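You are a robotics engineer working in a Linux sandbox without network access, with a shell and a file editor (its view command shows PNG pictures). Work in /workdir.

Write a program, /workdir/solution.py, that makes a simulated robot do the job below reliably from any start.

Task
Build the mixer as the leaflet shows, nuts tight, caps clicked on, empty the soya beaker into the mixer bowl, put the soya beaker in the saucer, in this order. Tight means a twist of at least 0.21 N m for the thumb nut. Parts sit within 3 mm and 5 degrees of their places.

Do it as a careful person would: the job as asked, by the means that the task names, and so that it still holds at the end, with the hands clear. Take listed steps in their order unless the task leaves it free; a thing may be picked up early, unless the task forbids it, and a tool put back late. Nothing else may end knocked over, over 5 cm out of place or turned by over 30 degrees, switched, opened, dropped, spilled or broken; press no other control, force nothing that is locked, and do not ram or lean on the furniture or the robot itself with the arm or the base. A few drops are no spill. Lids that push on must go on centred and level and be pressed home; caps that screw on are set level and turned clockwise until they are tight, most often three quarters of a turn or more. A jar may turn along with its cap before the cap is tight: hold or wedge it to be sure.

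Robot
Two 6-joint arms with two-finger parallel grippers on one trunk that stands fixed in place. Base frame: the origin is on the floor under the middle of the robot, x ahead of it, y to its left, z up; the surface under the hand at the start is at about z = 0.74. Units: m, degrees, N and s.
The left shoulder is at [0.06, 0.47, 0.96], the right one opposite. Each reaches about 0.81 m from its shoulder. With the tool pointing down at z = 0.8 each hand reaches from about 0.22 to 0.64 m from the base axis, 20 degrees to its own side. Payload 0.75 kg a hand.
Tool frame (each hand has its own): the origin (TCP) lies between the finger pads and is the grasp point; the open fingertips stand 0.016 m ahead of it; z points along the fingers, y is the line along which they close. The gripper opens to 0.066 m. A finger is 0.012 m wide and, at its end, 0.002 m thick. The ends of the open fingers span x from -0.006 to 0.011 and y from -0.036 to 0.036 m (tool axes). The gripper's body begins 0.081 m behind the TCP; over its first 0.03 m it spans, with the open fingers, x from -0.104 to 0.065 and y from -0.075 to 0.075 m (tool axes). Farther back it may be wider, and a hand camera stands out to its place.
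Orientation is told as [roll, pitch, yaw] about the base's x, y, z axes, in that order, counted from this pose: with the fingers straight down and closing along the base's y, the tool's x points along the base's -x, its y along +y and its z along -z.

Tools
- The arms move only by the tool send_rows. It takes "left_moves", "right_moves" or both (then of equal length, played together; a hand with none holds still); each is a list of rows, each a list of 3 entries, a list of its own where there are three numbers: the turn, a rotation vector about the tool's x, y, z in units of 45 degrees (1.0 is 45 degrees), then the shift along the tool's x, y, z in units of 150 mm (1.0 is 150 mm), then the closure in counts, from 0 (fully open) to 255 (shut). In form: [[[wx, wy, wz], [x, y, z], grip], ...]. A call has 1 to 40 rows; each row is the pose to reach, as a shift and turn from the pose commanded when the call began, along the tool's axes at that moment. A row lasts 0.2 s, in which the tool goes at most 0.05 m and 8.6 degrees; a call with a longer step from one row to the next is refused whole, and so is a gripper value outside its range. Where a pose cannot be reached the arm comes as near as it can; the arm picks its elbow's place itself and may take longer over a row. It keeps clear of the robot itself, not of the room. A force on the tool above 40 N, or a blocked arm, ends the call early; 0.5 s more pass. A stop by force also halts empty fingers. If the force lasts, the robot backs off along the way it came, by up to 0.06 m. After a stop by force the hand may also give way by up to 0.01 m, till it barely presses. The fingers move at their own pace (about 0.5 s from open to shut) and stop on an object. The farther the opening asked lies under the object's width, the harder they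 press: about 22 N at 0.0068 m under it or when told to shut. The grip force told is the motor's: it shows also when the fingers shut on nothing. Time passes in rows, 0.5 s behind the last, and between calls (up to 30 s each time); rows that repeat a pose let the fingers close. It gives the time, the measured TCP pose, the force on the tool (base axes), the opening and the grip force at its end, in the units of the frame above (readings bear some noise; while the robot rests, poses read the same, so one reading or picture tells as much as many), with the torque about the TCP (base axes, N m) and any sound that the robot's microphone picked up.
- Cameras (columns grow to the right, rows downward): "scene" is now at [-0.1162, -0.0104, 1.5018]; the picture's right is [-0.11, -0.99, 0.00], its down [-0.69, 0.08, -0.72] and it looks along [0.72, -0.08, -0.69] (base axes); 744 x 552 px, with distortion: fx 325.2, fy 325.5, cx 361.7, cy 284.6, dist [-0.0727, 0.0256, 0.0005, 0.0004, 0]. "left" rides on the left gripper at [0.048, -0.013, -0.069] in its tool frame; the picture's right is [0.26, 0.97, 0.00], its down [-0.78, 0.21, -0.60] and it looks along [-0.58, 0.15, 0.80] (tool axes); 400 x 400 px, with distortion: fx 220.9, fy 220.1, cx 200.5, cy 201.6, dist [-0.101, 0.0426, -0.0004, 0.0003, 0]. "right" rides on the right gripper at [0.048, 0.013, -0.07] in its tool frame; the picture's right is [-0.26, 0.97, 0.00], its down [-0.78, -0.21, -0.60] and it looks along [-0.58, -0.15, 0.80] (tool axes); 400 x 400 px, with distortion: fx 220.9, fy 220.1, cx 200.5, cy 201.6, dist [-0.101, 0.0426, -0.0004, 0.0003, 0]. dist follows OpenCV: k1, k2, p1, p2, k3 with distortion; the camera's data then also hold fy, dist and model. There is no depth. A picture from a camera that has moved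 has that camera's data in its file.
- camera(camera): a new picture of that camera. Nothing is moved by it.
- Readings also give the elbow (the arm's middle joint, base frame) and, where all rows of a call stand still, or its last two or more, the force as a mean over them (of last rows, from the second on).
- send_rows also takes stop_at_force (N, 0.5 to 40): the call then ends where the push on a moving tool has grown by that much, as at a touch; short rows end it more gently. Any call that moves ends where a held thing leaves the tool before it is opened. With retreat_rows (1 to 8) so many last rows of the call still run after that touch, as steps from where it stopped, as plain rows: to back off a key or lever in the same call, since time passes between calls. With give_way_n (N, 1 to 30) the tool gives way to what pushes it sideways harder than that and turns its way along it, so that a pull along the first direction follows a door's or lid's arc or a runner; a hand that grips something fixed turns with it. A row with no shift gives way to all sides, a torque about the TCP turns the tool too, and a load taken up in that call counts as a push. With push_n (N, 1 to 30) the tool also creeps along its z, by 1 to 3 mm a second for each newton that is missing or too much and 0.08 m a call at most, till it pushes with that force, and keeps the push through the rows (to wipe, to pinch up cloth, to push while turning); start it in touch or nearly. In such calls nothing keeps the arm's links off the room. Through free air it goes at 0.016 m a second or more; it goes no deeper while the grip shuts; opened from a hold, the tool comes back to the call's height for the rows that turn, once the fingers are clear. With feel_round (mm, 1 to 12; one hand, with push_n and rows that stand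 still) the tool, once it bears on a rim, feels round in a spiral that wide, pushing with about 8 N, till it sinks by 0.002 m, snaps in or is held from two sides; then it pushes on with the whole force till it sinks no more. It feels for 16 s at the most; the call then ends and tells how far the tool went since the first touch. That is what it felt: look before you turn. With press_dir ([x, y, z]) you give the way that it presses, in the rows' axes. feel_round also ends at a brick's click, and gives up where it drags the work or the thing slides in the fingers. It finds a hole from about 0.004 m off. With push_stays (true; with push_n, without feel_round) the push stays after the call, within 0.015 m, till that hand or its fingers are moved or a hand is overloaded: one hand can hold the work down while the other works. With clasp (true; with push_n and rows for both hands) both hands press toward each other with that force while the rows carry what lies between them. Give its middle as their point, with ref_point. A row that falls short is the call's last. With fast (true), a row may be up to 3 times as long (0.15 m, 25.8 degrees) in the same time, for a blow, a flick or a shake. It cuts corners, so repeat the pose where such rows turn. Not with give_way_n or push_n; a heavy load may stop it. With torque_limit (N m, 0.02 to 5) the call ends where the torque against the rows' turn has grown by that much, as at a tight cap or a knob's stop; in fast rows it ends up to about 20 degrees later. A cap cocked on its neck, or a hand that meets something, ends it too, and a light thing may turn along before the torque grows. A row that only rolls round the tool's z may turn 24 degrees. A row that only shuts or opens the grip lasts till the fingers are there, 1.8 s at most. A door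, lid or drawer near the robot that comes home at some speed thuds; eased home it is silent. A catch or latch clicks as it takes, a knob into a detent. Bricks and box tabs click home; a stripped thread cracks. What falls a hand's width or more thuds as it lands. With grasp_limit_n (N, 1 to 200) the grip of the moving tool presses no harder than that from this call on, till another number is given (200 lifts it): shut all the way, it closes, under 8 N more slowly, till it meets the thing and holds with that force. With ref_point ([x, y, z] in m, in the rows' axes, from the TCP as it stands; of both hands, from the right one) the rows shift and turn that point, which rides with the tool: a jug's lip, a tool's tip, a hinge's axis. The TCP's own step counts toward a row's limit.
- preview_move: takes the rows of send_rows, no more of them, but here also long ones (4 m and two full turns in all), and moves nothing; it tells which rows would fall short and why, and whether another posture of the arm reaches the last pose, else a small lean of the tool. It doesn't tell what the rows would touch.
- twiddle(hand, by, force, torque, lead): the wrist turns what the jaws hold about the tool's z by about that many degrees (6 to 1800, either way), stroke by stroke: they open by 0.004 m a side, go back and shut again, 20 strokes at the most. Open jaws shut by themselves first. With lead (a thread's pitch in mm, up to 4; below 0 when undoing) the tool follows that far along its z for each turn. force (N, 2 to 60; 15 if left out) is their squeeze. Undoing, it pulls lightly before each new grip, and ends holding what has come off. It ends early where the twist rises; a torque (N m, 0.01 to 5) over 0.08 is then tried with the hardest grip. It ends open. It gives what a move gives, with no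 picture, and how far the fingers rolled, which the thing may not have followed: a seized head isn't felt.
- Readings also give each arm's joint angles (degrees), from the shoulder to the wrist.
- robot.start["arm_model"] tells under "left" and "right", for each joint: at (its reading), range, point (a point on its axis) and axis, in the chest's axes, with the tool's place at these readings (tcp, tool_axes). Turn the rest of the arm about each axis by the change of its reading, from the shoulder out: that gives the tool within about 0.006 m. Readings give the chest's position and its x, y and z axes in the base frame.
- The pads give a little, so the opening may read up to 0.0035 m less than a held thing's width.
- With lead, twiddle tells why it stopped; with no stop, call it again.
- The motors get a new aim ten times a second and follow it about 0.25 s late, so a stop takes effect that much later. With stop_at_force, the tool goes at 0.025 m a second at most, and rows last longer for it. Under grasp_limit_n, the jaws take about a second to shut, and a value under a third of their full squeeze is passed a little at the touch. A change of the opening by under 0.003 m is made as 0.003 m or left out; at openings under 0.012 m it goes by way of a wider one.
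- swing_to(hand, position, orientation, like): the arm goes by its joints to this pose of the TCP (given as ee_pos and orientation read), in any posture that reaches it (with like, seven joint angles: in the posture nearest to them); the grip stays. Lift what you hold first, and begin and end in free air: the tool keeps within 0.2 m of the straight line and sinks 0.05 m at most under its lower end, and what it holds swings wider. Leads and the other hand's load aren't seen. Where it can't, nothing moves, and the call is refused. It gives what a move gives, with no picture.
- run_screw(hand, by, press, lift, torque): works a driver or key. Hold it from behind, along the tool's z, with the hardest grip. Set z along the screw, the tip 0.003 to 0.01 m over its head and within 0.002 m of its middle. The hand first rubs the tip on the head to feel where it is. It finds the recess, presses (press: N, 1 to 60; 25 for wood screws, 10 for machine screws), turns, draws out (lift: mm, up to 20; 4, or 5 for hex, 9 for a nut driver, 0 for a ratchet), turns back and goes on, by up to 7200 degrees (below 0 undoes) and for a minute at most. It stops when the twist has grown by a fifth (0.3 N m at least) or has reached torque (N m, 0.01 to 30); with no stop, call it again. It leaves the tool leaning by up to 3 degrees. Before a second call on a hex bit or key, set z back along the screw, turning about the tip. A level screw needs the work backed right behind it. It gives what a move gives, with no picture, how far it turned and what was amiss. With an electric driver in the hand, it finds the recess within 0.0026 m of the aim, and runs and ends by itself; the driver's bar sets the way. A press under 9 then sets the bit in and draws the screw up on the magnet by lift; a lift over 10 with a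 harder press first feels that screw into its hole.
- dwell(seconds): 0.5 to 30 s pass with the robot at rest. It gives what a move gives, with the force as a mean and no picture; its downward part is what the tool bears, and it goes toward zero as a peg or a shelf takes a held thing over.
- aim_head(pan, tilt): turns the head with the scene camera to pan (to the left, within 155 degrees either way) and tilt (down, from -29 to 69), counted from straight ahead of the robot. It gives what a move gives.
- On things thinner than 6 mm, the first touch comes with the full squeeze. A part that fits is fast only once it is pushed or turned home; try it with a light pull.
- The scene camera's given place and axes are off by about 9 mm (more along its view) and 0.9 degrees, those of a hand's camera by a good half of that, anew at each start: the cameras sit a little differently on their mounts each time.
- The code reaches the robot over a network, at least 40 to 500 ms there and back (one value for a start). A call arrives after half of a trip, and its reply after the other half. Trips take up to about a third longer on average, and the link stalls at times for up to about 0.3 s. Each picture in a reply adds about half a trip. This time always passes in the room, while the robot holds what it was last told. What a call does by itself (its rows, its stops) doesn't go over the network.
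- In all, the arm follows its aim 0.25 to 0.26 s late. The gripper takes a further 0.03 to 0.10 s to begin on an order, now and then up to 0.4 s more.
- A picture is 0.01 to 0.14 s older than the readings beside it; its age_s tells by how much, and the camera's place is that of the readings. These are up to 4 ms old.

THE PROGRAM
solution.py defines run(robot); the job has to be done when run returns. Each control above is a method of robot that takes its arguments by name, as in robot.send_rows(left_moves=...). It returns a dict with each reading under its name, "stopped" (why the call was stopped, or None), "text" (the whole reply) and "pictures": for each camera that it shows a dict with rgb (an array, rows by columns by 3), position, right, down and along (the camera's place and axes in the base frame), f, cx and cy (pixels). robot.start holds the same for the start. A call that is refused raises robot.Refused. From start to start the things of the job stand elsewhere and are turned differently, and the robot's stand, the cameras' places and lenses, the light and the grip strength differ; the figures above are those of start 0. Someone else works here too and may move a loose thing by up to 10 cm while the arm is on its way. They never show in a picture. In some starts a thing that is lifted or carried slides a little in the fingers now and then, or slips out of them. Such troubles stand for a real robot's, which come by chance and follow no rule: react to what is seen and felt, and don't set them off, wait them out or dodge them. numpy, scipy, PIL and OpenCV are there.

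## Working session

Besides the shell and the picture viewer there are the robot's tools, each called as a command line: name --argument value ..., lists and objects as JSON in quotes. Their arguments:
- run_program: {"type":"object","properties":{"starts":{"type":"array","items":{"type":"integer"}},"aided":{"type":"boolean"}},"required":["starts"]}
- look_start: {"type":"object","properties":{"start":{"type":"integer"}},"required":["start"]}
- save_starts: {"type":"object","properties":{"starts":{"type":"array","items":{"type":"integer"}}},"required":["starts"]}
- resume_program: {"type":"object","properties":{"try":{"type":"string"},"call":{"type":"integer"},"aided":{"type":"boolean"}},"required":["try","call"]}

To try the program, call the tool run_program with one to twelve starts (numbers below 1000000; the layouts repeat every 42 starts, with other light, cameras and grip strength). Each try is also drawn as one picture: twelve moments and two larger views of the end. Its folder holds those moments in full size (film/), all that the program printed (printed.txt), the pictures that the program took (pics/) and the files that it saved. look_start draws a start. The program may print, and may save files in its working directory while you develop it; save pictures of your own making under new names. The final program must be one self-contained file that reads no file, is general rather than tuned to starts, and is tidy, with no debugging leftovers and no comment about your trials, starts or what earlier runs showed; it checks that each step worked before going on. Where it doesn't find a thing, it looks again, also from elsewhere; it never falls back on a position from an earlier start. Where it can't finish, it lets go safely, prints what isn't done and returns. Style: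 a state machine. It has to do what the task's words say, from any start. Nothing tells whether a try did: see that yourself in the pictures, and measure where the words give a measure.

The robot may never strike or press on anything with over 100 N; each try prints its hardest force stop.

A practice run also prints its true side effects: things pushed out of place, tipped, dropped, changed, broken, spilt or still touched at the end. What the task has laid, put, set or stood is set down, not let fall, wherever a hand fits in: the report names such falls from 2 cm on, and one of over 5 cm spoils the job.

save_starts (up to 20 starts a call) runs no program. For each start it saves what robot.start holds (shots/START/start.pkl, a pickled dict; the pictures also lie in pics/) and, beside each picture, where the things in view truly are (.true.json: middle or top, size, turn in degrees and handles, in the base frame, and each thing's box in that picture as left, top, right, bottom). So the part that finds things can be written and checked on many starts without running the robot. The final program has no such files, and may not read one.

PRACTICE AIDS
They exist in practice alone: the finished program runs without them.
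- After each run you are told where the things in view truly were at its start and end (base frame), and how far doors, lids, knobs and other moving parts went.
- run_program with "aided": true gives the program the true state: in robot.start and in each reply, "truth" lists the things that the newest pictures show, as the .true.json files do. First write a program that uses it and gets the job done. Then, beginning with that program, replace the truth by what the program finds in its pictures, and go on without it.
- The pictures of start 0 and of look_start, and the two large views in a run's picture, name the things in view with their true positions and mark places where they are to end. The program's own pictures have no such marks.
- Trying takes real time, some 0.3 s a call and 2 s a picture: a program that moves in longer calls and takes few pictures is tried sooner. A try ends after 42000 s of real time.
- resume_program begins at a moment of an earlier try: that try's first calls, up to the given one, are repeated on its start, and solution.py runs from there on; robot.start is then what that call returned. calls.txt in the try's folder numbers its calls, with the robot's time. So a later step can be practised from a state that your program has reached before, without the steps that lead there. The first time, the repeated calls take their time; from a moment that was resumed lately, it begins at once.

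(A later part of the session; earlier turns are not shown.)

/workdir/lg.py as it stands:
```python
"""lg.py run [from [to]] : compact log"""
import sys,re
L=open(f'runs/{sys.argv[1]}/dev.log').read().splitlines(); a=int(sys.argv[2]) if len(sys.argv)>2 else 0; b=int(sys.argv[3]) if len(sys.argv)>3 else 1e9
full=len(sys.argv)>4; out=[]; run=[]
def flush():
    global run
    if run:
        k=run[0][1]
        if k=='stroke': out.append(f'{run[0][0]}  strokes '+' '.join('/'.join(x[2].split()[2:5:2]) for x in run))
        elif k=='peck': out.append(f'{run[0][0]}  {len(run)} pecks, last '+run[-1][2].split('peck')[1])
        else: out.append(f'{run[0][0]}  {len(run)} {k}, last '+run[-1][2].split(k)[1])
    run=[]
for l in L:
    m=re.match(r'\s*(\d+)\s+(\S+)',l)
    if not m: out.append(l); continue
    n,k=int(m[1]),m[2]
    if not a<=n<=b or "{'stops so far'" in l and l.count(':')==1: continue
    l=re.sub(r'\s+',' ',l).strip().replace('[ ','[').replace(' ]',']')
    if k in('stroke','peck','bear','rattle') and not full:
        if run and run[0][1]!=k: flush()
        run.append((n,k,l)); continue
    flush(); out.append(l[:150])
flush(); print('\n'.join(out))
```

```bash
cd /workdir && cat src/i_hand.py
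```

```text
# ---------------------------------------------------------------------------
# The hands: looking, travelling, taking hold and letting go
# ---------------------------------------------------------------------------

PAD_X = 1.5 * MM
TIP = np.array([4, 0, 16]) * MM
VIEWING_TURNS = [rot_z(yaw * DEG) @ rot_y(lean * DEG) @ rot_x(tip * DEG) @ TOOL_DOWN
                 for yaw in range(0, 360, 15) for lean in range(-45, 61, 15) for tip in (0, -20, 20)]


def backed(T, distance):
    return T @ pose(p=(0, 0, -distance))


# A way to take a thing: the tool's pose in the thing's frame as it is held, and as the fingers come in.
Grasp = namedtuple("Grasp", "held entry pinch lean")


def grasps(kind, T, rough=False):
    """The ways to pinch a thing that lies at T. Rough ones may also come in tipped to a side."""
    upright, back = T[:3, :3], inv(T)
    if not kind.period and abs(T[2, 2]) < 0.99:
        upright = upright @ rot_z(heading(T[2, :2]))
    for pinch in kind.pinches:
        y, point = upright @ pinch.closing, T[:3, 3] + upright @ pinch.point
        if pinch.rough <= rough and abs(y[2] - (pinch.closing[2] if abs(pinch.closing[2]) < 0.5 else 0)) < 0.12:
            down, pads = unit(y * y[2] - UP), pose(p=[-PAD_X, 0, -pinch.depth])
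            for lean, tip in itertools.product(pinch.leans, (0, -11, 11) if pinch.rough else (0,)):
                z = down * np.cos(lean * DEG) + cross(y, down) * np.sin(lean * DEG)
                at = back @ pose(np.column_stack([cross(y, z), y, z]), point)
                yield Grasp(at @ pads, at @ pose(rot_x(tip * DEG)) @ pads, pinch, np.hypot(lean, 4 * tip))


class Hand(Arm):
    def __init__(self, robot, world, side):
        super().__init__(robot, world.estimator, side)
        self.world, self.parked = world, True
        self.home = pose(TOOL_DOWN, [0.33, -0.42 * self.sign, 1.08])

    def wake(self):
        """Goes to its resting place and finds out how its camera is mounted."""
        self.swing(self.home)
        self.read(self.robot.dwell(seconds=1))
        self.camera = Camera(self)
        for gap in (0.066, 0.03, 0.066):
            self.set_grip(gap, 2)
            self.camera.calibrate()

    # Looking

    def look(self, *wanted, others=3):
        """Takes a picture and fits the wanted things in it, and the largest others. True if all wanted showed."""
        view = self.view = self.camera.shoot()
        sizes = {}
        for thing in self.world.things:
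            if thing.known and thing not in wanted and not thing.held and thing.name != "leaflet":
                shown = view.pixels_of(apply(thing.pose, thing.shape.edges[::12, :3]))[1]
                sizes[thing] = shown.mean() * np.sqrt(thing.shape.radius) / norm(thing.middle - view.pose[:3, 3]) ** 2
        largest = [thing for thing in sorted(sizes, key=sizes.get, reverse=True)[:others] if sizes[thing] > 0.3]
        self.seen = {thing: observe(view, thing, thing in wanted) for thing in [*largest, *wanted]}
        return all(self.seen[thing] for thing in wanted)

    def viewpoints(self, point, distance, sight=-UP, high=False):
        """Tool poses with their costs, best first, from which the camera sees a point, as nearly along sight
        as may be. High ones keep away from wherever a thing might stand."""
        ray = self.camera.local[:3, :3] @ unit([0, -0.15, 1])
        extras = np.array([0] if high else [0, 0.035, 0.08])
        poses = np.array([pose(R, point - R @ (self.camera.local[:3, 3] + ray * (distance + extra)))
                          for extra in extras for R in VIEWING_TURNS])
        costs = self.strain(poses) + (np.arccos(np.minimum(poses[:, :3, :3] @ ray @ sight, 1)) / (30 * DEG)) ** 2
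        costs += 0.1 * np.abs(self.readings_for(poses) - self.q).sum(1) + 40 * extras.repeat(len(VIEWING_TURNS))
        if high:
            costs[(poses[:, 2, 3] < TABLE_Z + 0.19) | (poses[:, 0, 3] > 0.56)] = np.inf
        obstacles = self.world.obstacles()
        screens = [(thing.shape, inv(thing.pose)) for thing in self.world.standing()
                   if thing.shape.distance(apply(inv(thing.pose), [point]), 1.0) > 0]
        for k in np.argsort(costs)[:np.isfinite(costs).sum()]:
            eye = apply(poses[k], self.camera.local[:3, 3])
            hidden = not high and any(shape.hides(apply(back, eye), apply(back, [point + unit(eye - point) * 0.015]),
                                                  4 * MM)[0] for shape, back in screens)
            if not hidden and self.clearance(obstacles, poses[k], self.OPENING) > 0.024:
                yield costs[k], poses[k]

    def peer(self, point, distance, sight=-UP, high=False, wanted=()):
        """Goes where the camera sees the point, and looks. Returns the view."""
        for _, T in itertools.islice(self.viewpoints(point, distance, sight, high), 15):
            if self.route(T):
                self.travel(T)
                if self.grip:
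                    self.set_grip(self.OPENING)
                self.look(*wanted)
                return self.view
        raise NoViewpoint("the %s hand finds no place to look from" % self.side)

    def view_cost(self, T):
        """Grows as the camera sees the fingertips more from the side than from above."""
        sight = T[..., 2, :3] @ unit([-0.048, 0, 0.08])
        return (np.maximum(0, np.arccos(np.clip(-sight, -1, 1)) - 35 * DEG) / (25 * DEG)) ** 2

    # Travelling

    def clearance(self, obstacles, T, gap=None, load=True):
        shape = hand_shape(round((self.gap if gap is None else gap) / MM))
        least = obstacles.clearance(shape, T)
        if T[0, 3] < 0.42 and T[2, 3] < 1.0:
            x, y, z = apply(self.chain(self.readings_for(T))[0], shape.cloud).T
            trunk = np.maximum(x - 0.178, z - 0.84)
            shoulder = np.maximum(np.hypot(x - 0.06, np.abs(y) - 0.47) - 0.12, z - 0.98)
            least = min(least, trunk.min(), shoulder.min())
        if T[2, 2] > -0.95 and T[2, 3] - T[2, 2] * self.HAND < TABLE_Z + 0.24:
            _, axes, points = self.chain(self.readings_for(T))
            forearm = pose(np.column_stack([cross(axes[1], axes[3]), axes[1], axes[3]]), points[3])
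            least = min(least, obstacles.clearance(FOREARM, forearm))
        if self.held and load:
            least = min(least, obstacles.clearance(self.held.shape, T @ self.held.local))
        return least

    def keeps_clear(self, obstacles, path, margin):
        return all(self.clearance(obstacles, self.tool_at(q)) > margin for q in path)

    def way_up(self, obstacles, T, height):
        """Readings from T up to a height with room to spare; drawn back, in or off the wall if need be."""
        margin = min(5 * MM, self.clearance(obstacles, T) - MM)
        inward = unit((self.shoulder - T[:3, 3]) * [1, 1, 0])
        for back, pull, aside in ((0, 0, 0), (0, 0.02, 0), (0, 0.05, 0), (0, 0, 0.03), (0.035, 0, 0), (0, 0.09, 0),
                                  (0.035, 0.05, 0), (0.02, 0, 0.06), (0, 0.15, 0)):
            foot = backed(T, back)
            top = pose(T[:3, :3], foot[:3, 3] + [0, aside, max(0, height - foot[2, 3])] + inward * pull)
            if self.solve(top, -2 * DEG) is not None and self.clearance(obstacles, top) > 0.022:
                legs = self.straight(foot, start=T), self.straight(top, start=foot)
                if all(legs) and self.keeps_clear(obstacles, legs[0] + legs[1], margin):
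                    return [self.readings_for(T)] + legs[0] * (1 + bool(back)) + legs[1]
        return None

    def joint_ways(self, a, b):
        """Ways between two postures by the joints: the direct one, then some that swerve from the wall."""
        for swerve in np.outer([0, 10 * DEG, 20 * DEG], np.eye(6)[0]):
            corners, path = [a, a + swerve, b + swerve, b], []
            for p, q in zip(corners, corners[1:]):
                count = int(np.ceil(np.abs((q - p) * [0.6, 0.6, 0.5, 0.25, 0.25, 0.15]).max() / 0.02))
                path += [p + (q - p) * (k + 1) / count for k in range(count)]
            yield path + [b]

    def level_ways(self, A, B):
        """Ways between two tool poses on which a vessel stays level, turning either way round."""
        gap = B[:3, :3] @ A[:3, :3].T
        yaw = np.arctan2(gap[1, 0] - gap[0, 1], gap[0, 0] + gap[1, 1])
        rest = rot_log(rot_z(-yaw) @ gap)
        for bulge, turn in itertools.product((0, 0.08, -0.08, 0.16, 0.24), (yaw, yaw - np.copysign(2 * np.pi, yaw))):
            shares = np.linspace(0, 1, 2 + int(max(norm((B - A)[:3, 3]) + 2 * abs(bulge), 0.2 * abs(turn)) / 0.02))
            poses = np.array([pose(rot_z(turn * s) @ rot_exp(rest * s) @ A[:3, :3], (A + (B - A) * s)[:3, 3]) for s in shares])
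            poses[:, :2, 3] += unit(poses[:, :2, 3] - self.shoulder[:2]) * bulge * np.sin(np.pi * shares)[:, None]
            path = self.readings_for(poses)
            if ((path > self.LOWEST - 2 * DEG) & (path < self.HIGHEST + 2 * DEG)).all() and (
                    np.abs(np.diff(path, axis=0)).max() < 25 * DEG):
                yield list(path[1:])

    def route(self, goal):
        """Legs of readings that lead clear of everything to goal, or None."""
        start, obstacles = self.pose, self.world.obstacles()
        gap = pose_gap(goal, start)
        if norm(gap[:3]) + 0.15 * norm(gap[3:]) < 0.09:
            path = self.straight(goal, 0.012)
            margin = min(8 * MM, self.clearance(obstacles, start) - MM, self.clearance(obstacles, goal) - MM)
            if path and self.keeps_clear(obstacles, path, margin):
                return [path]
        ends = []
        for height in np.arange(min(start[2, 3], goal[2, 3]), 1.16, 0.025):
            up = self.way_up(obstacles, start, height)
            down = up and self.way_up(obstacles, goal, height)
            if down:
                level = self.held and self.held.kind.vessel
                ways = self.level_ways(*map(self.tool_at, (up[-1], down[-1]))) if level else self.joint_ways(up[-1], down[-1])
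                ends.append((up, ways, down))
                across = next(ways, None)
                if across and self.keeps_clear(obstacles, across, 0.02):
                    return [up[1:], across, down[-2::-1]]
        for up, ways, down in ends:
            for across in ways:
                if self.keeps_clear(obstacles, across, 0.018):
                    return [up[1:], across, down[-2::-1]]
        return None

    def park(self):
        if not self.parked:
            self.travel(self.home)
            self.parked = True

    def travel(self, goal):
        """Goes clear of everything to goal. The other hand makes way first."""
        self.other.park()
        self.parked = False
        legs = self.route(goal) if self.solve(goal) is not None else None
        if legs is None:
            raise Setback("no clear way for the %s hand" % self.side)
        stride = 1 if self.held and self.held.name == "beaker" else 2
        self.follow([q for leg in legs for q in leg[stride - 1:-1:stride] + leg[-1:] * 2])
        self.check()

    def check(self):
        """Raises a setback if the last move was cut short or the load is gone."""
        if self.held and self.gap < self.held_gap - max(3 * MM, 0.2 * self.held_gap):
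            thing, self.held = self.held, None
            thing.attach(self.estimator)
            thing.known = False
            raise Setback("the %s slipped out of the fingers" % thing.name)
        if self.stopped:
            raise Setback("the %s arm was stopped: %s" % (self.side, self.stopped))

    # Taking hold and letting go

    def access(self, T, pinch, around, everything):
        """The opening, the way back and the room on either side of a finger with which the tool can come in to T."""
        def room(extra, P=T, obstacles=around):
            return self.clearance(obstacles, P, min(self.OPENING, pinch.width + extra), False)

        extras = np.array([8, 6] if pinch.width == HUB_WALL * MM else [20, 15, 11, 8, 6]) * MM
        for extra in extras if room(extras[-1]) > 0.8 * MM else []:
            side = min(room(extra, raised(T, 4 * MM)), extra / 2)
            if side < min(4.5 * MM, extra / 2 - 0.5 * MM) and extra > extras[-1] or room(extra) < 0.8 * MM:
                continue
            for distance in (0.02, 0.04, 0.06, 0.08, 0.1):
                above = backed(T, distance)
                if self.solve(above) is None or room(extra, above) < 3 * MM:
                    break
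                if distance > 0.03 and room(extra, above, everything) > extra / 2:
                    return min(self.OPENING, pinch.width + extra), distance, side
        return None

    def take(self, thing, grasp):
        """Closes the fingers on the thing, and tells the filter where that leaves it in the hand."""
        pinch = self.pinch = grasp.pinch
        self.set_grip(0, 2)
        if abs(self.gap - pinch.width) > 4.5 * MM:
            self.set_grip(min(pinch.width + 12 * MM, self.OPENING), 2)
            thing.examined = False
            raise Setback("the fingers did not close on the %s as meant" % thing.name)
        local, R = inv(self.pose) @ thing.pose, inv(grasp.held)[:3, :3]
        if not thing.kind.period and not pinch.closing[2]:
            R = rot_between(R[:, 2], local[:3, 2] * [1, 0, 1]) @ R
        point = apply(grasp.held, [PAD_X, 0, pinch.depth])
        A = np.eye(6)
        A[:3, 3:] = skew(R @ point)
        thing.reset(self, pose(R, apply(local, point) * [1, 0, 1] - R @ point),
                    A @ variances([1.5, 0.5, 1.5], [1.5, 2.5, 1.5]) @ A.T)
        self.held, self.held_gap = thing, self.gap

    def let_go(self):
        thing, self.held = self.held, None
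        thing.attach(self.estimator)
        self.set_grip(min(self.pinch.width + (7 if self.pinch.width == HUB_WALL * MM else 12) * MM, self.OPENING), 2)

    def lift(self, height):
        """Goes straight up, drawing in toward the shoulder where the reach asks for it."""
        inward = unit((self.shoulder - self.pose[:3, 3]) * [1, 1, 0])
        goals = (nudged(self.pose, np.r_[UP + inward * share, 0, 0, 0] * height) for share in (0, 0.2, 0.5, 1))
        self.move(next((goal for goal in goals if self.straight(goal)), self.pose), 0.012)

    def withdraw(self, distance=0.035):
        """Draws the open fingers back along themselves."""
        if self.straight(backed(self.pose, distance)):
            self.move(backed(self.pose, distance), 0.012)
        else:
            self.lift(distance)
```

```bash
cd /workdir && cat src/j_carry.py
```

```text
# ---------------------------------------------------------------------------
# Carrying: choosing a grasp that suits both ends of the way, picking up, setting down
# ---------------------------------------------------------------------------

Plan = namedtuple("Plan", "cost hand grasp opening back target")
LIFT = 0.035
HOVER = 4 * MM
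HOPELESS = 25.0
SAUCER_FLOOR = 4.5 * MM


def carrying_costs(hand, ways, start, targets, rise, finesse, extra=None):
    """How awkward it is for the arm to go with each grasp (rows) from start to each target (columns).
    extra gives a further cost for the tool's poses at the targets."""
    at_start = start @ np.array([way.entry for way in ways])
    cost = (0.5 * hand.strain(at_start) + 0.1 * hand.strain(raised(at_start, LIFT)) + 0.3 * hand.view_cost(at_start) +
            [0.3 * (way.lean / 45) ** 2 + 0.5 * way.pinch.rough for way in ways])
    costs, some = np.full((len(ways), len(targets)), np.inf), np.isfinite(cost)
    at_end = targets[None] @ np.array([way.held for way in ways])[some, None]
    roll = hand.readings_for(at_end)[..., 5] - hand.readings_for(at_start[some])[:, None, 5]
    costs[some] = cost[some, None] + 0.05 * np.abs(roll) + finesse * (
        0.5 * hand.strain(at_end) + 0.5 * hand.strain(raised(at_end, rise)) + hand.view_cost(at_end) +
        2 * (1 + at_end[..., 2, 2])) + (extra(at_end) if extra else 0)
    return costs


def exit_room(hand, around, T, pinch, rise):
    """How near the hand comes to other things as it comes down to T, opens and draws back."""
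    opening = min(pinch.width + 8 * MM, hand.OPENING)
    poses = [raised(T, height) for height in (0, rise / 2, rise)] + [backed(T, 0.025)]
    return min(hand.clearance(around, P, opening, False) for P in poses)


def carries_level(hand, A, B):
    """Whether the hand can get from A to B, high over the table, without tipping what it holds."""
    def top(T, height, pull):
        return pose(T[:3, :3], np.r_[T[:2, 3] + unit(hand.shoulder[:2] - T[:2, 3]) * pull, height])

    return any(any(hand.level_ways(top(A, height, pull), top(B, height, pull)))
               for height in (0.98, 1.05) for pull in (0, 0.04))


def plan_carry(hands, thing, start, targets, rise, extra=None, rough=False, foresee=False):
    """The best way to take the thing from start to one of the targets, coming down from rise above it."""
    world, targets, ways = thing.world, np.array(targets), list(grasps(thing.kind, start, rough))
    if not ways:
        return None
    costs = np.array([carrying_costs(hand, ways, start, targets, rise, 0.4 if rough else 1, extra) for hand in hands])
    for failed in thing.failed:
        costs += 1.5 * np.array([[np.abs(np.diag(failed.T @ start[:3, :3] @ way.entry[:3, :3])).min() > 0.95] for way in ways])
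    around, near_start = world.obstacles(thing), world.obstacles(thing, foresee=foresee)
    everything = world.obstacles(thing, foresee=foresee)
    everything.add(thing.shape, start)
    entries, exits, best = {}, {}, None
    for h, i, j in zip(*np.unravel_index(np.argsort(costs, None)[:np.isfinite(costs).sum()], costs.shape)):
        hand, way, cost = hands[h], ways[i], costs[h, i, j]
        if best and cost > best.cost or len(exits) > 500:
            break
        if (h, i) not in entries:
            entries[h, i] = hand.access(start @ way.entry, way.pinch, near_start, everything)
        if entries[h, i]:
            end = raised(targets[j] @ way.held, 2 * MM * rough)
            key = h, way.pinch.width, np.round(end, 2).tobytes()
            if key not in exits:
                exits[key] = exit_room(hand, around, end, way.pinch, rise)
            opening, back, side = entries[h, i]
            cost += 4 * soft(side, 4.5 * MM, MM) + 0.3 * (soft(exits[key], 6 * MM, 0) + soft(opening - way.pinch.width, 0.02, 0))
            if exits[key] > 0.3 * MM and (not best or cost < best.cost) and (
                    not thing.kind.vessel or carries_level(hand, start @ way.held, end)):
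                best = Plan(cost, hand, way, opening, back, targets[j])
    return best


def free_spots(thing, R, room_map, shoulder, most):
    """Poses, with their costs, in which the thing may be put aside, turned by R."""
    shape, xy = thing.shape, CELLS[::3, ::3].reshape(-1, 2)
    footprint = (shape.cloud[::max(1, len(shape.cloud) // 60)] - shape.centre) @ R[:2].T
    room = read_map(room_map, xy[:, None] + footprint).min(1)
    reach = np.linalg.norm(xy - shoulder[:2], axis=1)
    costs = 0.5 * ((reach - 0.42) / 0.12) ** 2 + 2 * soft(room, 0.05, 0.012) ** 2 + soft(xy[:, 0], 0.32, 0.26)
    costs[(room < 0.012) | (xy[:, 0] < 0.27) | (reach > 0.72)] = np.inf
    for _ in range(most):
        k = costs.argmin()
        if np.isfinite(costs[k]):
            yield costs[k], resting_pose(shape, R, xy[k], TABLE_Z)
            costs[np.linalg.norm(xy - xy[k], axis=1) < 0.06] = np.inf


def ways_to_rest(thing):
    """Upright, and on its side as well unless it stands upright now; in every heading that matters.
    A thing that stands on its head need only be tipped so far that it comes to lie."""
    kind = thing.kind
    turns = [rot_z(yaw * DEG) for yaw in range(0, round(kind.period / DEG) or 1, 15)]
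    if kind.topples and thing.pose[2, 2] < 0.5:
        lying = rot_y((110 if thing.pose[2, 2] < -0.7 else 90) * DEG)
        turns += [rot_z(yaw * DEG) @ lying for yaw in range(0, 360, 30)]
    return turns


def plan_staging(hands, thing, finisher, targets, rise, extra=None):
    """The best way to put the thing where it is handier for the finishing hand to take it on to the targets.
    The plan's cost is that of both ways."""
    room_map, targets, spots = thing.world.room_map(thing), np.array(targets), []
    for R in ways_to_rest(thing):
        ways = list(grasps(thing.kind, pose(R)))
        for cost, T in free_spots(thing, R, room_map, finisher.shoulder, 60 if not thing.kind.period and R[2, 2] > 0.9 else 8):
            onward = carrying_costs(finisher, ways, T, targets[::1 if extra else 1 + len(targets) // 12], rise, 1, extra).min()
            spots.append([cost + min(onward, HOPELESS - 5 * T[2, 2]), T, cost, False])
    for _ in range(12):
        spots = sorted(spots, key=first)[:150]
        poses = [(T, spot) for spot in spots for T in thing.kind.alike(spot[1])]
        plan = spots and plan_carry(hands, thing, thing.pose, [T for T, _ in poses], LIFT,
                                    lambda _: np.array([spot[0] for _, spot in poses]), rough=True)
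        if not plan:
            return None
        spot = next(spot for T, spot in poses if (T == plan.target).all())
        if spot[3]:
            break
        onward = plan_carry([finisher], thing, spot[1], targets, rise, extra, foresee=True)
        cost = spot[2] + (onward.cost if onward else HOPELESS - 5 * spot[1][2, 2])
        plan, worse = plan._replace(cost=plan.cost + cost - spot[0]), cost > spot[0] + 0.7
        spot[0], spot[3] = cost, True
        if not worse:
            break
    return plan


def remoteness(hands, point):
    """How far a point lies too far out, or too close to the trunk, for an easy grasp."""
    return max(min(norm((point - hand.shoulder)[:2]) for hand in hands) - 0.62, 0.28 - point[0], 0)


def plan_drag(hands, thing):
    """A way to drag a remote thing toward the wrist: pinched anyhow, or the bridge by shut fingers in its hub."""
    around, everything = thing.world.obstacles(thing), thing.world.obstacles()
    hooked, options = thing.name == "bridge", []
    points = np.unique([pinch.point for pinch in thing.kind.pinches[:1 if hooked else None]], axis=0)
    opening, floor = 0.0 if hooked else 0.06, thing.world.floor_at(thing.middle)
    for point, yaw, lean in itertools.product(apply(thing.pose, points), ALL_ROUND, (15, 30, 38, 45, -15, -30)):
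        R = rot_z(yaw * DEG) @ rot_y(-lean * DEG) @ TOOL_DOWN
        T = pose(R, point - R @ [PAD_X, 0, 10 * MM])
        T = raised(T, floor + 2.5 * MM - apply(T, hand_shape(0).corners)[:, 2].min())
        for hand, length in itertools.product(hands, (0.02, 0.04, 0.07)):
            shift = np.r_[-unit(R[:2, 2]) * length, 0, 0, 0, 0]
            gain = remoteness(hands, thing.middle) - remoteness(hands, thing.middle + shift[:3])
            if gain > 0.012 and hand.solve(T) is not None and hand.solve(nudged(T, shift), DEG) is not None:
                options.append((np.abs(hand.readings_for(T)[[1, 5]]) @ [2, 0.1] + length - 20 * gain, hand, T, shift))
    for cost, hand, T, shift in sorted(options, key=first):
        ways = [(nudged(T, shift * share), raised(nudged(thing.pose, shift * share), 4 * MM)) for share in (0.3, 0.6, 1)]
        if (hand.clearance(around if hooked else everything, T, opening) > MM and hand.solve(backed(T, 0.04)) is not None and
                all(min(hand.clearance(around, P, opening), around.clearance(thing.shape, Q)) > MM for P, Q in ways)):
            entry = inv(thing.pose) @ T
            return Plan(cost, hand, Grasp(entry, entry, None, 0), opening, 0.04, nudged(thing.pose, shift))
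    return None


def drag(thing, plan):
    """Drags the thing along the table. It may turn in the fingers, so it has to be found anew."""
    hand, shift = plan.hand, np.r_[(plan.target - thing.pose)[:2, 3], 0, 0, 0, 0]
    reach_for(thing, plan)
    hand.set_grip(0, 2)
    thing.reset(thing.estimator, plan.target, variances(10, 10))
    thing.known = thing.examined = False
    hand.move(nudged(hand.pose, shift), 0.006)
    hand.set_grip(plan.opening, 2)
    hand.withdraw()


def reach_for(thing, plan):
    """Brings the fingers round the thing, looking at it twice on the way."""
    hand, planned = plan.hand, thing.pose

    def goal(back):
        return backed(thing.pose @ plan.grasp.entry, back)

    def confirm():
        if not hand.look(thing, others=2) and not hand.look(thing, others=0):
            thing.known = False
            raise Setback("the %s is not where it was seen" % thing.name)
        if norm(thing.pose[:3, 3] - planned[:3, 3]) > 12 * MM:
            raise Setback("the %s lies elsewhere than planned for" % thing.name)

    hand.set_grip(plan.opening)
    hand.travel(goal(plan.back))
    confirm()
    hand.settle(goal(plan.back), across=2.5 * MM, along=8 * MM, lean=3 * DEG, tries=2)
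    hand.move(goal(0.018))
    hand.check()
    confirm()
    hand.settle(goal(0.018), across=1.2 * MM, along=5 * MM, lean=1.5 * DEG, tries=3)
    thing.failed.append(goal(0)[:3, :3])
    hand.move(goal(0), 0.01)
    hand.check()
    if (hand.pose - goal(0))[2, 3] > 6 * MM:
        thing.examined = False
        raise Setback("the fingers are held up at the %s" % thing.name)
    hand.settle(goal(0), across=1.2 * MM, along=1.0 * MM, lean=1.5 * DEG, tries=3)
    hand.check()


def take_hold(thing, plan):
    reach_for(thing, plan)
    plan.hand.take(thing, plan.grasp)
    thing.failed.clear()


def pick_up(thing, plan):
    hand, world, start = plan.hand, thing.world, thing.pose
    take_hold(thing, plan)
    if thing.name == "sleeve" and start[2, 2] > 0.9 and start[2, 3] > TABLE_Z + 4 * MM:
        world.pegs.append((PEG, start))
    hand.lift(LIFT)
    hand.check()
    hand.look(thing, others=1)


def resting_tool_pose(thing, target, tool_axes):
    """The tool's pose, near the planned turn tool_axes, that holds the thing as it would rest at target."""
    R = target[:3, :3] if thing.kind.period else tool_axes @ thing.local[:3, :3]
    R = rot_between(R[:, 2], target[:3, 2]) @ R
    return pose(R, apply(target, thing.shape.centre) - R @ thing.shape.centre) @ inv(thing.local)


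def set_down(hand, target, tool_axes, support=None):
    """Lowers what the hand holds till it rests at target, lets go and draws back."""
    thing, around = hand.held, [support] if support else []
    local = inv(support.pose) @ target if support else target

    def goal(height):
        return raised(resting_tool_pose(thing, support.pose @ local if support else local, tool_axes), height)

    hand.travel(goal(LIFT))
    if not hand.look(*around, thing) and support and support.missed:
        support.known = False
        raise Setback("the %s is not where it was seen" % support.name)
    hand.move(goal(HOVER + 2 * MM), 0.01)
    hand.check()
    foot = apply(thing.local, thing.shape.centre)
    hand.settle(goal(0), foot, across=2 * MM, along=3 * MM, lean=1.5 * DEG, tries=3, hover=HOVER + 2 * MM)
    for _ in range(3):
        aim = min(apply(hand.pose, foot)[2], apply(goal(0), foot)[2]) - 6 * MM
        hand.dip(foot, apply(hand.pose, foot)[2] - aim)
        hand.check()
        if apply(hand.pose, foot)[2] > aim + 2.5 * MM:
            break
    hand.relax()
    hand.let_go()
    thing.reset(thing.estimator, resting_pose(thing.shape, rot_between(thing.pose[:3, 2], target[:3, 2]) @ thing.pose[:3, :3],
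                                              thing.middle[:2], TABLE_Z + SAUCER_FLOOR * bool(support)),
                variances([2.5, 2.5, 0.2 + bool(support)], [0.05, 0.05, 3]))
    hand.withdraw()
    thing.known = hand.look(thing)
    thing.examined = thing.known and target[2, 2] > 0.9


def easiest_target(hand, targets, support):
    """Of the poses in which the held thing may be set on a support, the one that suits the arm best, and the tool's axes."""
    obstacles = hand.world.obstacles(support)
    tools = np.array(targets) @ inv(hand.held.local)
    costs = hand.strain(tools) + hand.strain(raised(tools, LIFT)) + hand.view_cost(tools)
    for k in np.argsort(costs)[:np.isfinite(costs).sum()]:
        if exit_room(hand, obstacles, tools[k], hand.pinch, LIFT) > 0 and hand.route(raised(tools[k], LIFT)):
            return targets[k], tools[k][:3, :3]
    raise NoWay("the %s can't be set down as it is held" % hand.held.name)


def put_aside(hand):
    """Sets what the hand holds on a free spot, the same way up as it is held."""
    thing, world = hand.held, hand.world
    room_map, obstacles, options = world.room_map(), world.obstacles(), []
    axis = thing.pose[:3, 2]
    level = UP if axis[2] > 0.7 or not thing.kind.topples else -UP if axis[2] < -0.7 else axis * [1, 1, 0]
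    for yaw in range(0, 360, 20):
        R = rot_z(yaw * DEG) @ rot_between(axis, level) @ thing.pose[:3, :3]
        for cost, target in free_spots(thing, R, room_map, hand.shoulder, 12):
            T = target @ inv(thing.local)
            options.append((cost + hand.strain(T) + hand.strain(raised(T, LIFT)), target, T))
    for cost, target, T in sorted(options, key=first)[:60]:
        if cost < np.inf and exit_room(hand, obstacles, T, hand.pinch, LIFT) > 0 and hand.route(raised(T, LIFT)):
            return set_down(hand, target, T[:3, :3])
    raise Setback("there is no free spot for the %s" % thing.name)
```

```bash
cd /workdir && cat src/d_parts.py; cat dev/aid.py; cat dev/ck.py
```

```text
# ---------------------------------------------------------------------------
# The shapes of the hand and of the things of the job (millimetres)
# ---------------------------------------------------------------------------

POST_X, POST_TOP, PLATE_TOP, CRANK_PIN_X, HUB_WALL = 125, 137, 12, 70, 11.6
QUARTERS = [rot_z(k * np.pi / 2) for k in range(4)]


def add_fingers(shape, gap_mm):
    """Both fingers in the tool frame; only the edges near the tips are exact."""
    tip = [(9.0, 0, 16), (-0.9, 0, 16), (9.0, 1.7, 16), (-0.9, 1.7, 16)]
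    waist = [(16.8, 4.9, -30), (-17.2, 4.5, -30), (18.1, 22.1, -30), (-13, 22.1, -30)]
    knuckle = [(x, y, z) for x, z in ((17.5, -34), (23, -39), (25, -47), (23, -56), (16, -66), (-8, -40))
               for y in (0.1 * (16 - z), 42)]
    root = [(x, y, z) for x, z in ((16, -28), (-16.5, -28), (-28, -56), (-28, -85), (16, -85))
            for y in (0.1 * (16 - z), 21)]
    for side in (1, -1):
        for points, material in ((tip + waist, "black"), (knuckle, None), (root, None)):
            shape.hull([(x, side * (y + gap_mm / 2), z) for x, y, z in points], material)
    return shape


def finger_shape(gap):
    return add_fingers(Shape(0.5), gap / MM).finish()


@functools.cache
def hand_shape(gap_mm):
    """The fingers, and with some margin the camera, the gripper's body and the wrist."""
    shape = add_fingers(Shape(8.0), gap_mm)
    shape.box((30, 72), (-40, 40), (-110, -60), None)
    shape.box((-108, 70), (-80, 80), (-135, -76), None)
    shape.box((-55, 55), (-55, 55), (-240, -130), None)
    return shape.finish()


def stand_shape():
    shape = Shape(1.5).box((-145, 145), (-75, 75), (2.2, 12.5), "green", bevel=2.0)
    ring = [(62.7, 11.5), (62.7, 17.5), (58, 17.5), (53.5, 12.5), (0, 12.5)]
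    shape.turned(ring, "green", creases=(1, 2, 3), solid=False)
    for x in (-POST_X, POST_X):
        shape.disc(3.9, PLATE_TOP, POST_TOP, "steel", chamfer=(1, 2), x=x)
    return shape.finish()


def bowl_shape():
    wall = [(0, 0), (55.5, 0), (69, 18), (77.7, 36), (83.2, 54), (88, 72.5), (0, 72.5)]
    shape = Shape(1.5).turned(wall, "steel", creases=(5,), hollow=True).hole(86.4, 72.5, "steel")
    shape.turned([(66, 16), (58.5, 6), (0, 6)], "steel", creases=(1,), solid=False)
    return shape.turned([(3.6, 6), (3.6, 16), (2.6, 20), (0, 20)], "steel", solid=False).finish()


def paddle_shape():
    shape = Shape(0.8).disc(11, 0, 30.5, "white", chamfer=(1, 1))
    blade = np.array([(x, y, z) for y in (-1.45, 1.45) for x, z in ((5, 1), (49, 1), (57, 23.7), (5, 23.7))])
    for R in QUARTERS:
        shape.hull(blade @ R.T, "white")
    shape.disc(6, 30, 106, "steel", chamfer=(1, 1))
    shape.box((-4.1, 4.1), (-4.1, 4.1), (105.5, 122), "steel", creases=True)
    return shape.disc(3.3, 121.5, 133, "steel", chamfer=(1, 2)).finish()


def sleeve_shape():
    return Shape(1.0).disc(9.8, 0, 95, "black").hole(4.4, 95, "black").hole(4.4, 0, "black", -1).finish()


def bridge_shape():
    shape = Shape(1.0).box((-POST_X, POST_X), (-14, 14), (0, 10), "green")
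    shape.disc(20.9, 0, 10, "green").hole(10.6, 10, "green")
    for x in (-POST_X, POST_X):
        shape.disc(14, 0, 10, "green", x=x).hole(4.5, 10, "green", x=x)
    return shape.finish()


def bush_shape():
    shape = Shape(0.7).disc(9.9, 0, 10.5, "white", bevel=1.0).disc(15, 10, 20, "white", bevel=0.7, creases=(2,))
    return shape.hole(6.4, 20, "white").hole(6.4, 0, "white", -1).finish()


def nut_shape():
    shape = Shape(0.7).disc(13.7, 0, 14, "brass", bevel=1.5)
    return shape.hole(4.1, 14, "brass").hole(4.1, 0, "brass", -1).finish()


def crank_shape():
    shape = Shape(0.8).box((-12, 12), (-12, 12), (0, 12), "steel", creases=True, bevel=0.3)
    shape.box((11, 79), (-7.8, 7.8), (0, 11.7), "steel", creases=True, bevel=1.0)
    shape.disc(3.7, 11.5, 34, "steel", chamfer=(1, 2.5), x=CRANK_PIN_X)
    return shape.square_hole(4.5, 12, "steel").finish()


def cap_shape(radius, height, material):
    return Shape(0.6).disc(radius, 0, height, material, chamfer=(2, 2)).hole(3.4, 0, material, -1).finish()


def beaker_shape():
    return Shape(1.0).turned([(0, 0), (23.7, 0), (27.9, 85), (0, 85)], "orange", creases=(2,), hollow=True).finish()


def saucer_shape():
    a = np.linspace(0, np.pi / 2, 5)
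    corner = np.vstack([np.column_stack([23.4 + r * np.cos(a), 23.4 + r * np.sin(a), z + 0 * a])
                        for r, z in ((21.3, 0), (24, 11.5))])
    return Shape(1.0).hull(np.vstack([corner @ R.T for R in QUARTERS]), "blue").finish()


def board_shape():
    return Shape(1.5).box((-105, 105), (-55, 55), (0.5, 8), "wood").finish()


def leaflet_shape():
    wedge = [(x, y, z) for x, z in ((-90, 0), (100, 0), (45, 266)) for y in (-200, 200)]
    return Shape(3.0).hull(wedge, "white").finish()


# ---------------------------------------------------------------------------
# What is known of each kind of thing
# ---------------------------------------------------------------------------

# A place to pinch: the point and the closing line on the thing, the width there, how far ahead of the
# TCP the point is to lie, the leans of the tool about the closing line, and whether it will do only for
# shifting the thing about the table.
Pinch = namedtuple("Pinch", "point closing width depth leans rough", defaults=[False])
ALL_ROUND = range(0, 360, 15)
ANY_LEAN = (0, -15, 15, -30, 30, -38, 38, -45, 45, -53, 53)
ACROSS = (90, 270)


def pinches(point, width, depth, headings=ALL_ROUND, leans=ANY_LEAN, rough=False):
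    return [Pinch(np.array(point) * MM, rot_z(h * DEG)[:, 0], width * MM, depth * MM, leans, rough) for h in headings]


def low_pinches(x, width, headings=ALL_ROUND):
    """For a flat thing: a leaning tool takes it higher up, to keep the fingertips off the table."""
    return pinches((x, 0, 7), width, 12, headings, ANY_LEAN[:3]) + pinches((x, 0, 9), width, 12, headings, ANY_LEAN[3:])


def end_pinches(length, depth):
    """By the two ends, for a short thing that lies on its side."""
    return [Pinch(UP * length / 2 * MM, UP * side, length * MM, depth * MM, ANY_LEAN, True) for side in (1, -1)]


def rim_pinches():
    """One finger inside the bowl's slanting wall and one outside."""
    return [Pinch(R @ [83 * MM, 0, 57 * MM], R @ unit([18.5, 0, -5]) * side, 2 * MM, 6 * MM, (0, -20, 20, -35, 35))
            for R in (rot_z(h * DEG) for h in ALL_ROUND) for side in (1, -1)]


class Kind:
    """period: the turn about its z after which it looks the same (0 if it is round)."""

    def __init__(self, shape, material, period, pinches=(), topples=False, vessel=False):
        self.shape, self.material, self.period = shape, material, period * DEG
        self.pinches, self.topples, self.vessel = pinches, topples, vessel

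    def alike(self, T):
        """The poses in which it looks the same as at T."""
        return [T @ pose(rot_z(a)) for a in np.arange(0, 2 * np.pi - 0.01, self.period or 15 * DEG)]


KINDS = {
    "stand": Kind(stand_shape(), "green", 180),
    "board": Kind(board_shape(), "wood", 180),
    "saucer": Kind(saucer_shape(), "blue", 90),
    "beaker": Kind(beaker_shape(), "orange", 0, pinches((0, 0, 70), 54.5, 4, leans=ANY_LEAN + (-61, 61, -68, 68)), vessel=True),
    "bridge": Kind(bridge_shape(), "green", 180,
                   pinches((0, 0, 5), 42, 13, ACROSS + (75, 105, 255, 285, 62, 118, 242, 298), (0, -12, 12, -24, 24)) +
                   [pinch for y in (-15, 15) for pinch in pinches((0, y, 5), HUB_WALL, 13, ACROSS, ANY_LEAN[:5], True)]),
    "leaflet": Kind(leaflet_shape(), "white", 360),
    "bowl": Kind(bowl_shape(), "steel", 0, rim_pinches(), vessel=True),
    "sleeve": Kind(sleeve_shape(), "black", 0, pinches((0, 0, 78), 19.6, 2) + pinches((0, 0, 62), 19.6, 2) +
                   pinches((0, 0, 62), 19.6, 11, ACROSS), True),
    "nut": Kind(nut_shape(), "brass", 0, low_pinches(0, 27.5) + end_pinches(14, 10), True),
    "crank cap": Kind(cap_shape(10.6, 38, "red"), "red", 0, pinches((0, 0, 24), 21.2, 10) + end_pinches(38, 11), True),
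    "shaft cap": Kind(cap_shape(9, 16, "black"), "black", 0, pinches((0, 0, 9), 18, 11) + end_pinches(16, 11), True),
    "paddle": Kind(paddle_shape(), "white", 90, pinches((0, 0, 96), 12, 2)),
    "crank": Kind(crank_shape(), "steel", 360,
                  low_pinches(0, 24, ACROSS) + low_pinches(24, 15.6, ACROSS) +
                  pinches((CRANK_PIN_X, 0, 23), 7.4, 9, rough=True)),
    "bush": Kind(bush_shape(), "white", 0, pinches((0, 0, 15.5), 30, 12) + end_pinches(20, 10), True),
}
FOREARM = Shape(8.0).box((-38, 38), (-45, 45), (-300, 30), "black").finish()
PEG = Shape().disc(4.5, 0, 20, "wood").finish()
BARE_POST = Shape().disc(4, 0, POST_TOP, "steel").finish()
MIXER = (Shape().box((-145, 145), (-75, 75), (0, 13), "green").disc(88, 13, 87, "steel")
         .box((-139, 139), (-15, 15), (13, 137), "green").box((-82, 82), (-15, 15), (137, 180), "steel").finish())
import pickle,os,io,time,sys,traceback
np.set_printoptions(precision=1,suppress=True,linewidth=200)
NAMES={'mixer stand':'stand','mixer bowl':'bowl','mixer paddle':'paddle','mixer bridge':'bridge','long sleeve':'sleeve','shaft bush':'bush','mixer crank':'crank','thumb nut':'nut','shaft cap':'shaft cap','crank cap':'crank cap','soya beaker':'beaker','saucer':'saucer','peg board':'board'}
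RESUME=None; UNTIL=None
class Spy:
    def __init__(self,robot): self.r=robot; self.start=robot.start; self.Refused=robot.Refused; self.n=0; self.t=0; self.last=None; self.truth=None
    def __getattr__(self,name):
        f=getattr(self.r,name)
        def g(**k):
            self.n+=1; r=f(**k); self.t=r.get('t',self.t)
            if name!='camera': self.last=r
            else: self.truth=r.get('truth')
            ex={a:b for a,b in r.items() if not a.startswith(('left','right','chest','head','stop')) and a not in('t','text','truth','pictures') and b}
            if ex: log('   ++',str(ex)[:200])
            if r.get('stopped') and 'torque_limit' not in k: log('   !!',r['stopped'][11:90])
            return r
        return g
SPY=None; LOGF=None
def log(*a): print('%5d'%SPY.n,*a,file=LOGF,flush=True)
def save(name,obj):
    class P(pickle.Pickler):
        def persistent_id(s,o):
            if o is SPY: return 'robot'
            if isinstance(o,Picture): return 'pic'
            if isinstance(o,type) and globals().get(o.__name__) is o and o.__module__==Spy.__module__: return 'c:'+o.__name__
            if isinstance(o,Shape): return 's:'+next(n for n,x in shapes().items() if x is o)
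    with open(f'ck/{name}.pkl','wb') as f: P(f).dump((SPY.n,obj))
def shapes(): return {**{n:k.shape for n,k in KINDS.items()},'PEG':PEG,'MIXER':MIXER}
def load(path):
    class U(pickle.Unpickler):
        def persistent_load(s,i): return SPY if i=='robot' else None if i=='pic' else shapes()[i[2:]] if i[0]=='s' else globals()[i[2:]]
    SPY.n,obj=U(open(path,'rb')).load()
    for t in obj.world.things: t.__dict__.setdefault('failed',[])
    for t in obj.steps: t.__dict__.setdefault('presses',0)
    for t in obj.hands: t.__dict__.setdefault('clicked',False)
    obj.world.__dict__.setdefault('blocked',[])
    return obj
def show(view,things,name):
    z=2; im=np.clip(view.level*np.array([200,180,150])*0.9,0,255).astype(np.uint8)[:,:,::-1]; im=cv2.resize(np.ascontiguousarray(im),None,fx=z,fy=z,interpolation=cv2.INTER_CUBIC)
    for t,ok in things.items():
        c=Contour(view,t.shape,inv(view.pose)@t.pose,blockers_for(t,view.pose))
        for u,v in np.round((c.pixels[::2]+.5)*z-.5).astype(int): im[v:v+2,u:u+2]=(255,0,255) if ok else (0,0,255)
    cv2.putText(im,name,(5,25),0,.9,(0,255,255),2); cv2.imwrite('look/'+name+'.jpg',im)
def wrapped(owner,name):
    def deco(f):
        old=getattr(owner,name) if owner else globals()[name]
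        new=lambda *a,**k:f(old,*a,**k)
        setattr(owner,name,new) if owner else globals().__setitem__(name,new)
    return deco
LOOKLOG=[]; FITS={}
@wrapped(Fit,'__init__')
def _(old,self,picture,shape,*a,**k):
    old(self,picture,shape,*a,**k); FITS[id(shape)]=max(FITS.get(id(shape),0),self.support)
@wrapped(Hand,'look')
def _(old,self,*w,**k):
    FITS.clear(); r=old(self,*w,**k); show(self.view,self.seen,'%04d'%SPY.n); v=self.view
    LOOKLOG.append(dict(n=SPY.n,side=self.side,q=v.q,gap=v.gap,cam=v.pose,key=int(v.rgb.astype(np.int64).sum()),tc=v.rgb[9,9]/np.maximum(v.level[9,9],1e-9),wanted=[t.name for t in w],seen=[(t.name,ok) for t,ok in self.seen.items()],truth=SPY.truth,est=[(t.name,t.pose,t.held) for t in self.world.things if t.known]))
    bad=['%s:%s %.2f'%(t.name,ok,FITS.get(id(t.shape),0)) for t,ok in self.seen.items() if ok is False or (not ok and t in w)]
    if bad: log('   look',*bad)
    return r
@wrapped(None,'pick_up')
def _(old,thing,plan):
    log('  pick',thing.name,plan.hand.side,'cost %.1f lean %d w %.0f'%(plan.cost,plan.grasp.lean,plan.grasp.pinch.width*1e3),thing.middle*1e3,'->',plan.target[:3,3]*1e3); old(thing,plan); log('   gap %.1f'%(plan.hand.gap*1e3),'in hand',(thing.local-inv(plan.grasp.held))[:3,3]*1e3,'turn',pose_gap(thing.local,inv(plan.grasp.held))[3:]/DEG)
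@wrapped(None,'pull')
def _(old,hand,stand,drag,grasp):
    p0=place_of(stand.pose); old(hand,stand,drag,grasp); log('  pull',hand.side,drag.end,round(drag.turn/DEG),'creep'*bool(drag.creep),p0*[1e3,1e3,57.3],'want',drag.places[-1]*[1e3,1e3,57.3],'guess',place_of(stand.pose)*[1e3,1e3,57.3])
@wrapped(None,'drag')
def _(old,thing,plan):
    log('  drag',thing.name,plan.hand.side,thing.pose[:3,3]*1e3,'->',plan.target[:3,3]*1e3); old(thing,plan)
@wrapped(None,'find')
def _(old,thing,*a,**k):
    r=old(thing,*a,**k)
    if not r or thing.merit<.7 or JOB.surveys>1 or len(a)>1: log('  find',thing.name,r,'%.2f'%thing.merit,thing.middle*1e3)
    return r
@wrapped(None,'make_out')
def _(old,thing,views):
    r=old(thing,views); show(views[-1],{thing:r},'%04dm'%SPY.n); log('  make_out',thing.name,r,'%.2f'%thing.merit,'axis',thing.pose[:3,2]*10); return r
def at(F): return (F.thing.pose-F.seat.parent.pose@F.local)[:3,3]*1e3
Fitting.pecked=lambda F,entry:log('   peck off',F.offset[:2]*1e3,'at',at(F))
@wrapped(Fitting,'rattle')
def _(old,F,*a,**k): h=F.height; old(F,*a,**k); log('   rattle %.1f'%(h*1e3),at(F))
@wrapped(Fitting,'let_go')
def _(old,F):
    a=at(F); r=old(F); log('   let go at',a,'seen',r,(F.thing.local-F.seat.local)[:3,3]*1e3); return r
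@wrapped(Arm,'bear')
def _(old,h,q,force,point):
    r=old(h,q,force,point); log('    bear',force,'at',apply(h.pose,point)*1e3,'read',h.force,'gap %.1f'%(h.gap*1e3)); return r
@wrapped(Arm,'send')
def _(old,h,c,**o):
    q=h.q[5]; r=old(h,c,**o)
    if 'torque_limit' in o: log('    stroke %.0f twist %.2f gap %.1f'%((h.q[5]-q)/DEG,h.twist,h.gap*1e3),h.stopped and h.stopped[:30] or '')
    return r
@wrapped(Arm,'relax')
def _(old,h,*a):
    if h.twist<-.25: log('    final twist %.2f'%h.twist)
    return old(h,*a)
def run(robot):
    global SPY,LOGF,JOB
    SPY=Spy(robot); LOGF=open('dev.log','w'); os.makedirs('ck',exist_ok=True); os.makedirs('look',exist_ok=True)
    if RESUME: JOB=job=load(RESUME); state=job.choose
    else: JOB=job=Job(SPY); state=job.wake
    try:
        while state:
            if state.__name__=='choose': save('%04d'%SPY.n,job)
            else: log('== %s'%state.__name__,'(%s)'%(job.left_to_do() or [''])[0],'t %.0f'%SPY.t,*[place_of(job.stand.pose)*[1e3,1e3,57.3]]*(state.__name__=='walk_stand'))
            if UNTIL and UNTIL(job,state): break
            try: state=state()
            except (Setback,robot.Refused) as e:
                log('SETBACK',e,'/'.join(f.name for f in traceback.extract_tb(e.__traceback__)[1:] if f.name not in('<lambda>','_')))
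                job.setbacks[job.left_to_do()[:1]]+=1; state=job.recover if job.setbacks[job.left_to_do()[:1]]<min(MOST_SETBACKS,6) else job.give_up
    except Exception: log(traceback.format_exc()); print('CRASH')
    pickle.dump(LOOKLOG,open('looks.pkl','wb'))
    log('stand',place_of(job.stand.pose)*[1e3,1e3,57.3],'t %.0f'%SPY.t,'setbacks',sum(job.setbacks.values()))
exec(open('/workdir/dev/lib.py').read())
def loadck(run,n):
    sh={**{n:k.shape for n,k in KINDS.items()},'PEG':PEG,'MIXER':MIXER}
    class U(pickle.Unpickler):
        def persistent_load(s,i): return None if i in('robot','pic') else sh[i[2:]] if i[0]=='s' else globals()[i[2:]]
    return U(open(f'/workdir/runs/{run}/ck/{n:04d}.pkl' if run else f'/tmp/dry/{n}.pkl','rb')).load()[1]
import json,glob
def views_of(run,job,n0,n1):
    """Views of the looks with n0<=n<=n1, for the job of a checkpoint."""
    L=pickle.load(open(f'/workdir/runs/{run}/looks.pkl','rb')); keys={l['key']:l for l in L if n0<=l['n']<=n1}; out=[]
    files=sorted(glob.glob(f'/workdir/runs/{run}/pics/*.png'),key=lambda f:int(f.split('/')[-1].split('_')[0]))
    for f in files:
        rgb=cv2.imread(f)[:,:,::-1].copy(); l=keys.pop(int(blur(rgb.astype(np.float32),0.6).astype(np.int64).sum()),None)
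        if l:
            d=json.load(open(f[:-3]+'json')); d['rgb']=rgb; h=job.left if l['side']=='left' else job.right
            h.gap=l['gap']; h.q=None; v=View(h.camera,d); v.balance(l['tc']); v.n=l['n']; out.append(v)
        if not keys: break
    return out
```

```bash
cd /workdir && ls; ls v | head -40; ls runs | tail -30
```

```text
dev
dry.sh
dryall.sh
dv.py
lg.py
m.py
mont.py
old
pics
plot.py
reach.py
runs
shots
solution.py
src
start0
stats.py
t1.py
t10.py
t11.py
t12.py
t13.py
t14.py
t15.py
t16.py
t17.py
t18.py
t19.py
t2.py
t20.py
t21.py
t22.py
t23.py
t24.py
t25.py
t26.py
t27.py
t28.py
t29.py
t3.py
t30.py
t31.py
t32.py
t33.py
t34.py
t35.py
t36.py
t37.py
t38.py
t39.py
t4.py
t40.py
t41.py
t42.py
t43.py
t44.py
t45.py
t46.py
t47.py
t5.py
t6.py
t7.py
t8.py
t9.py
tab.py
tr.py
v
a.png
b.png
c.png
m0.png
m1.png
040_start1
041_start12
041_start33
042_start1
043_start10
043_start12
043_start4
043_start5
044_start16
044_start19
044_start25
044_start46
044_start52
044_start54
045_start0
045_start7
046_start0
046_start7
047_start7
048_start29
049_start29
050_start29
051_start71
051_start76
052_start76
053_start76
054_start85
054_start88
054_start89
054_start94
```

```bash
cd /workdir && python -c "
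import cv2
im=cv2.imread('start0/pics/000_scene.png'); print(im.shape)
cv2.imwrite('v/a.png',cv2.resize(im,None,fx=2,fy=2,interpolation=cv2.INTER_CUBIC))
"; ls runs/006_start0/pics | head -40; python lg.py 054_start88 820 1100 | head -80
```

```text
(552, 744, 3)
000_left.json
000_left.png
000_right.json
000_right.png
000_scene.json
000_scene.png
007_right.json
007_right.png
010_right.json
010_right.png
012_right.json
012_right.png
017_right.json
017_right.png
020_right.json
020_right.png
022_right.json
022_right.png
027_right.json
027_right.png
032_right.json
032_right.png
035_right.json
035_right.png
037_right.json
037_right.png
042_right.json
042_right.png
047_right.json
047_right.png
052_right.json
052_right.png
057_right.json
057_right.png
062_right.json
062_right.png
067_right.json
067_right.png
069_right.json
069_right.png
821 final twist -0.39
825 == fetch (fit the crank) t 1803
825 pick crank right cost 0.1 lean 0 w 16 [538.1 -560.5 756.6] -> [425.2 -130. 871.5]
838 gap 14.8 in hand [-0.6 0.2 -0.] turn [-0.2 -0.7 0.1]
838 == fit (fit the crank) t 1830
848  27 pecks, last  off [-1.1 -3.2] at [-1.3 -2.8 20.3]
969 SETBACK the crank does not find its way in fit
969 == recover (fit the crank) t 2099
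982 == fetch (fit the crank) t 2130
982 pick crank right cost 0.1 lean 0 w 16 [475. -405.8 757.] -> [431.8 -147.7 870.8]
993 gap 15.2 in hand [-2.2 -0.1 -1.] turn [1.2 -0.5 -0.7]
993 == fit (fit the crank) t 2147
1003  3 pecks, last  off [1.4 0.] at [1.1 -0.8 16.]
1019 let go at [3.2 -0.7 0.6] seen True [0.3 -1.6 2.9]
1019 == check_seat (fit the crank) t 2198
1023 SETBACK the crank is not home check_seat
1023 == recover (fit the crank) t 2207
1026 == fetch (fit the crank) t 2213
1035 == fit (fit the crank) t 2230
1039  1 rattle, last  3.0 [2.5 -0.2 1.]
1046 let go at [3.4 -0.4 4.6] seen True [1.3 -0.8 5.7]
1046 == check_seat (fit the crank) t 2253
1050 SETBACK the crank is not home check_seat
1050 == recover (fit the crank) t 2261
1053 == fetch (fit the crank) t 2267
1064 == fit (fit the crank) t 2289
1068  2 rattle, last  2.2 [3.4 2.1 1.9]
1079 let go at [7. 2.9 3.9] seen True [7.6 -2.2 4.8]
1079 == check_seat (fit the crank) t 2324
1083 SETBACK the crank is not home check_seat
1083 == recover (fit the crank) t 2333
1086 == fetch (fit the crank) t 2339
1097 == fit (fit the crank) t 2361
```

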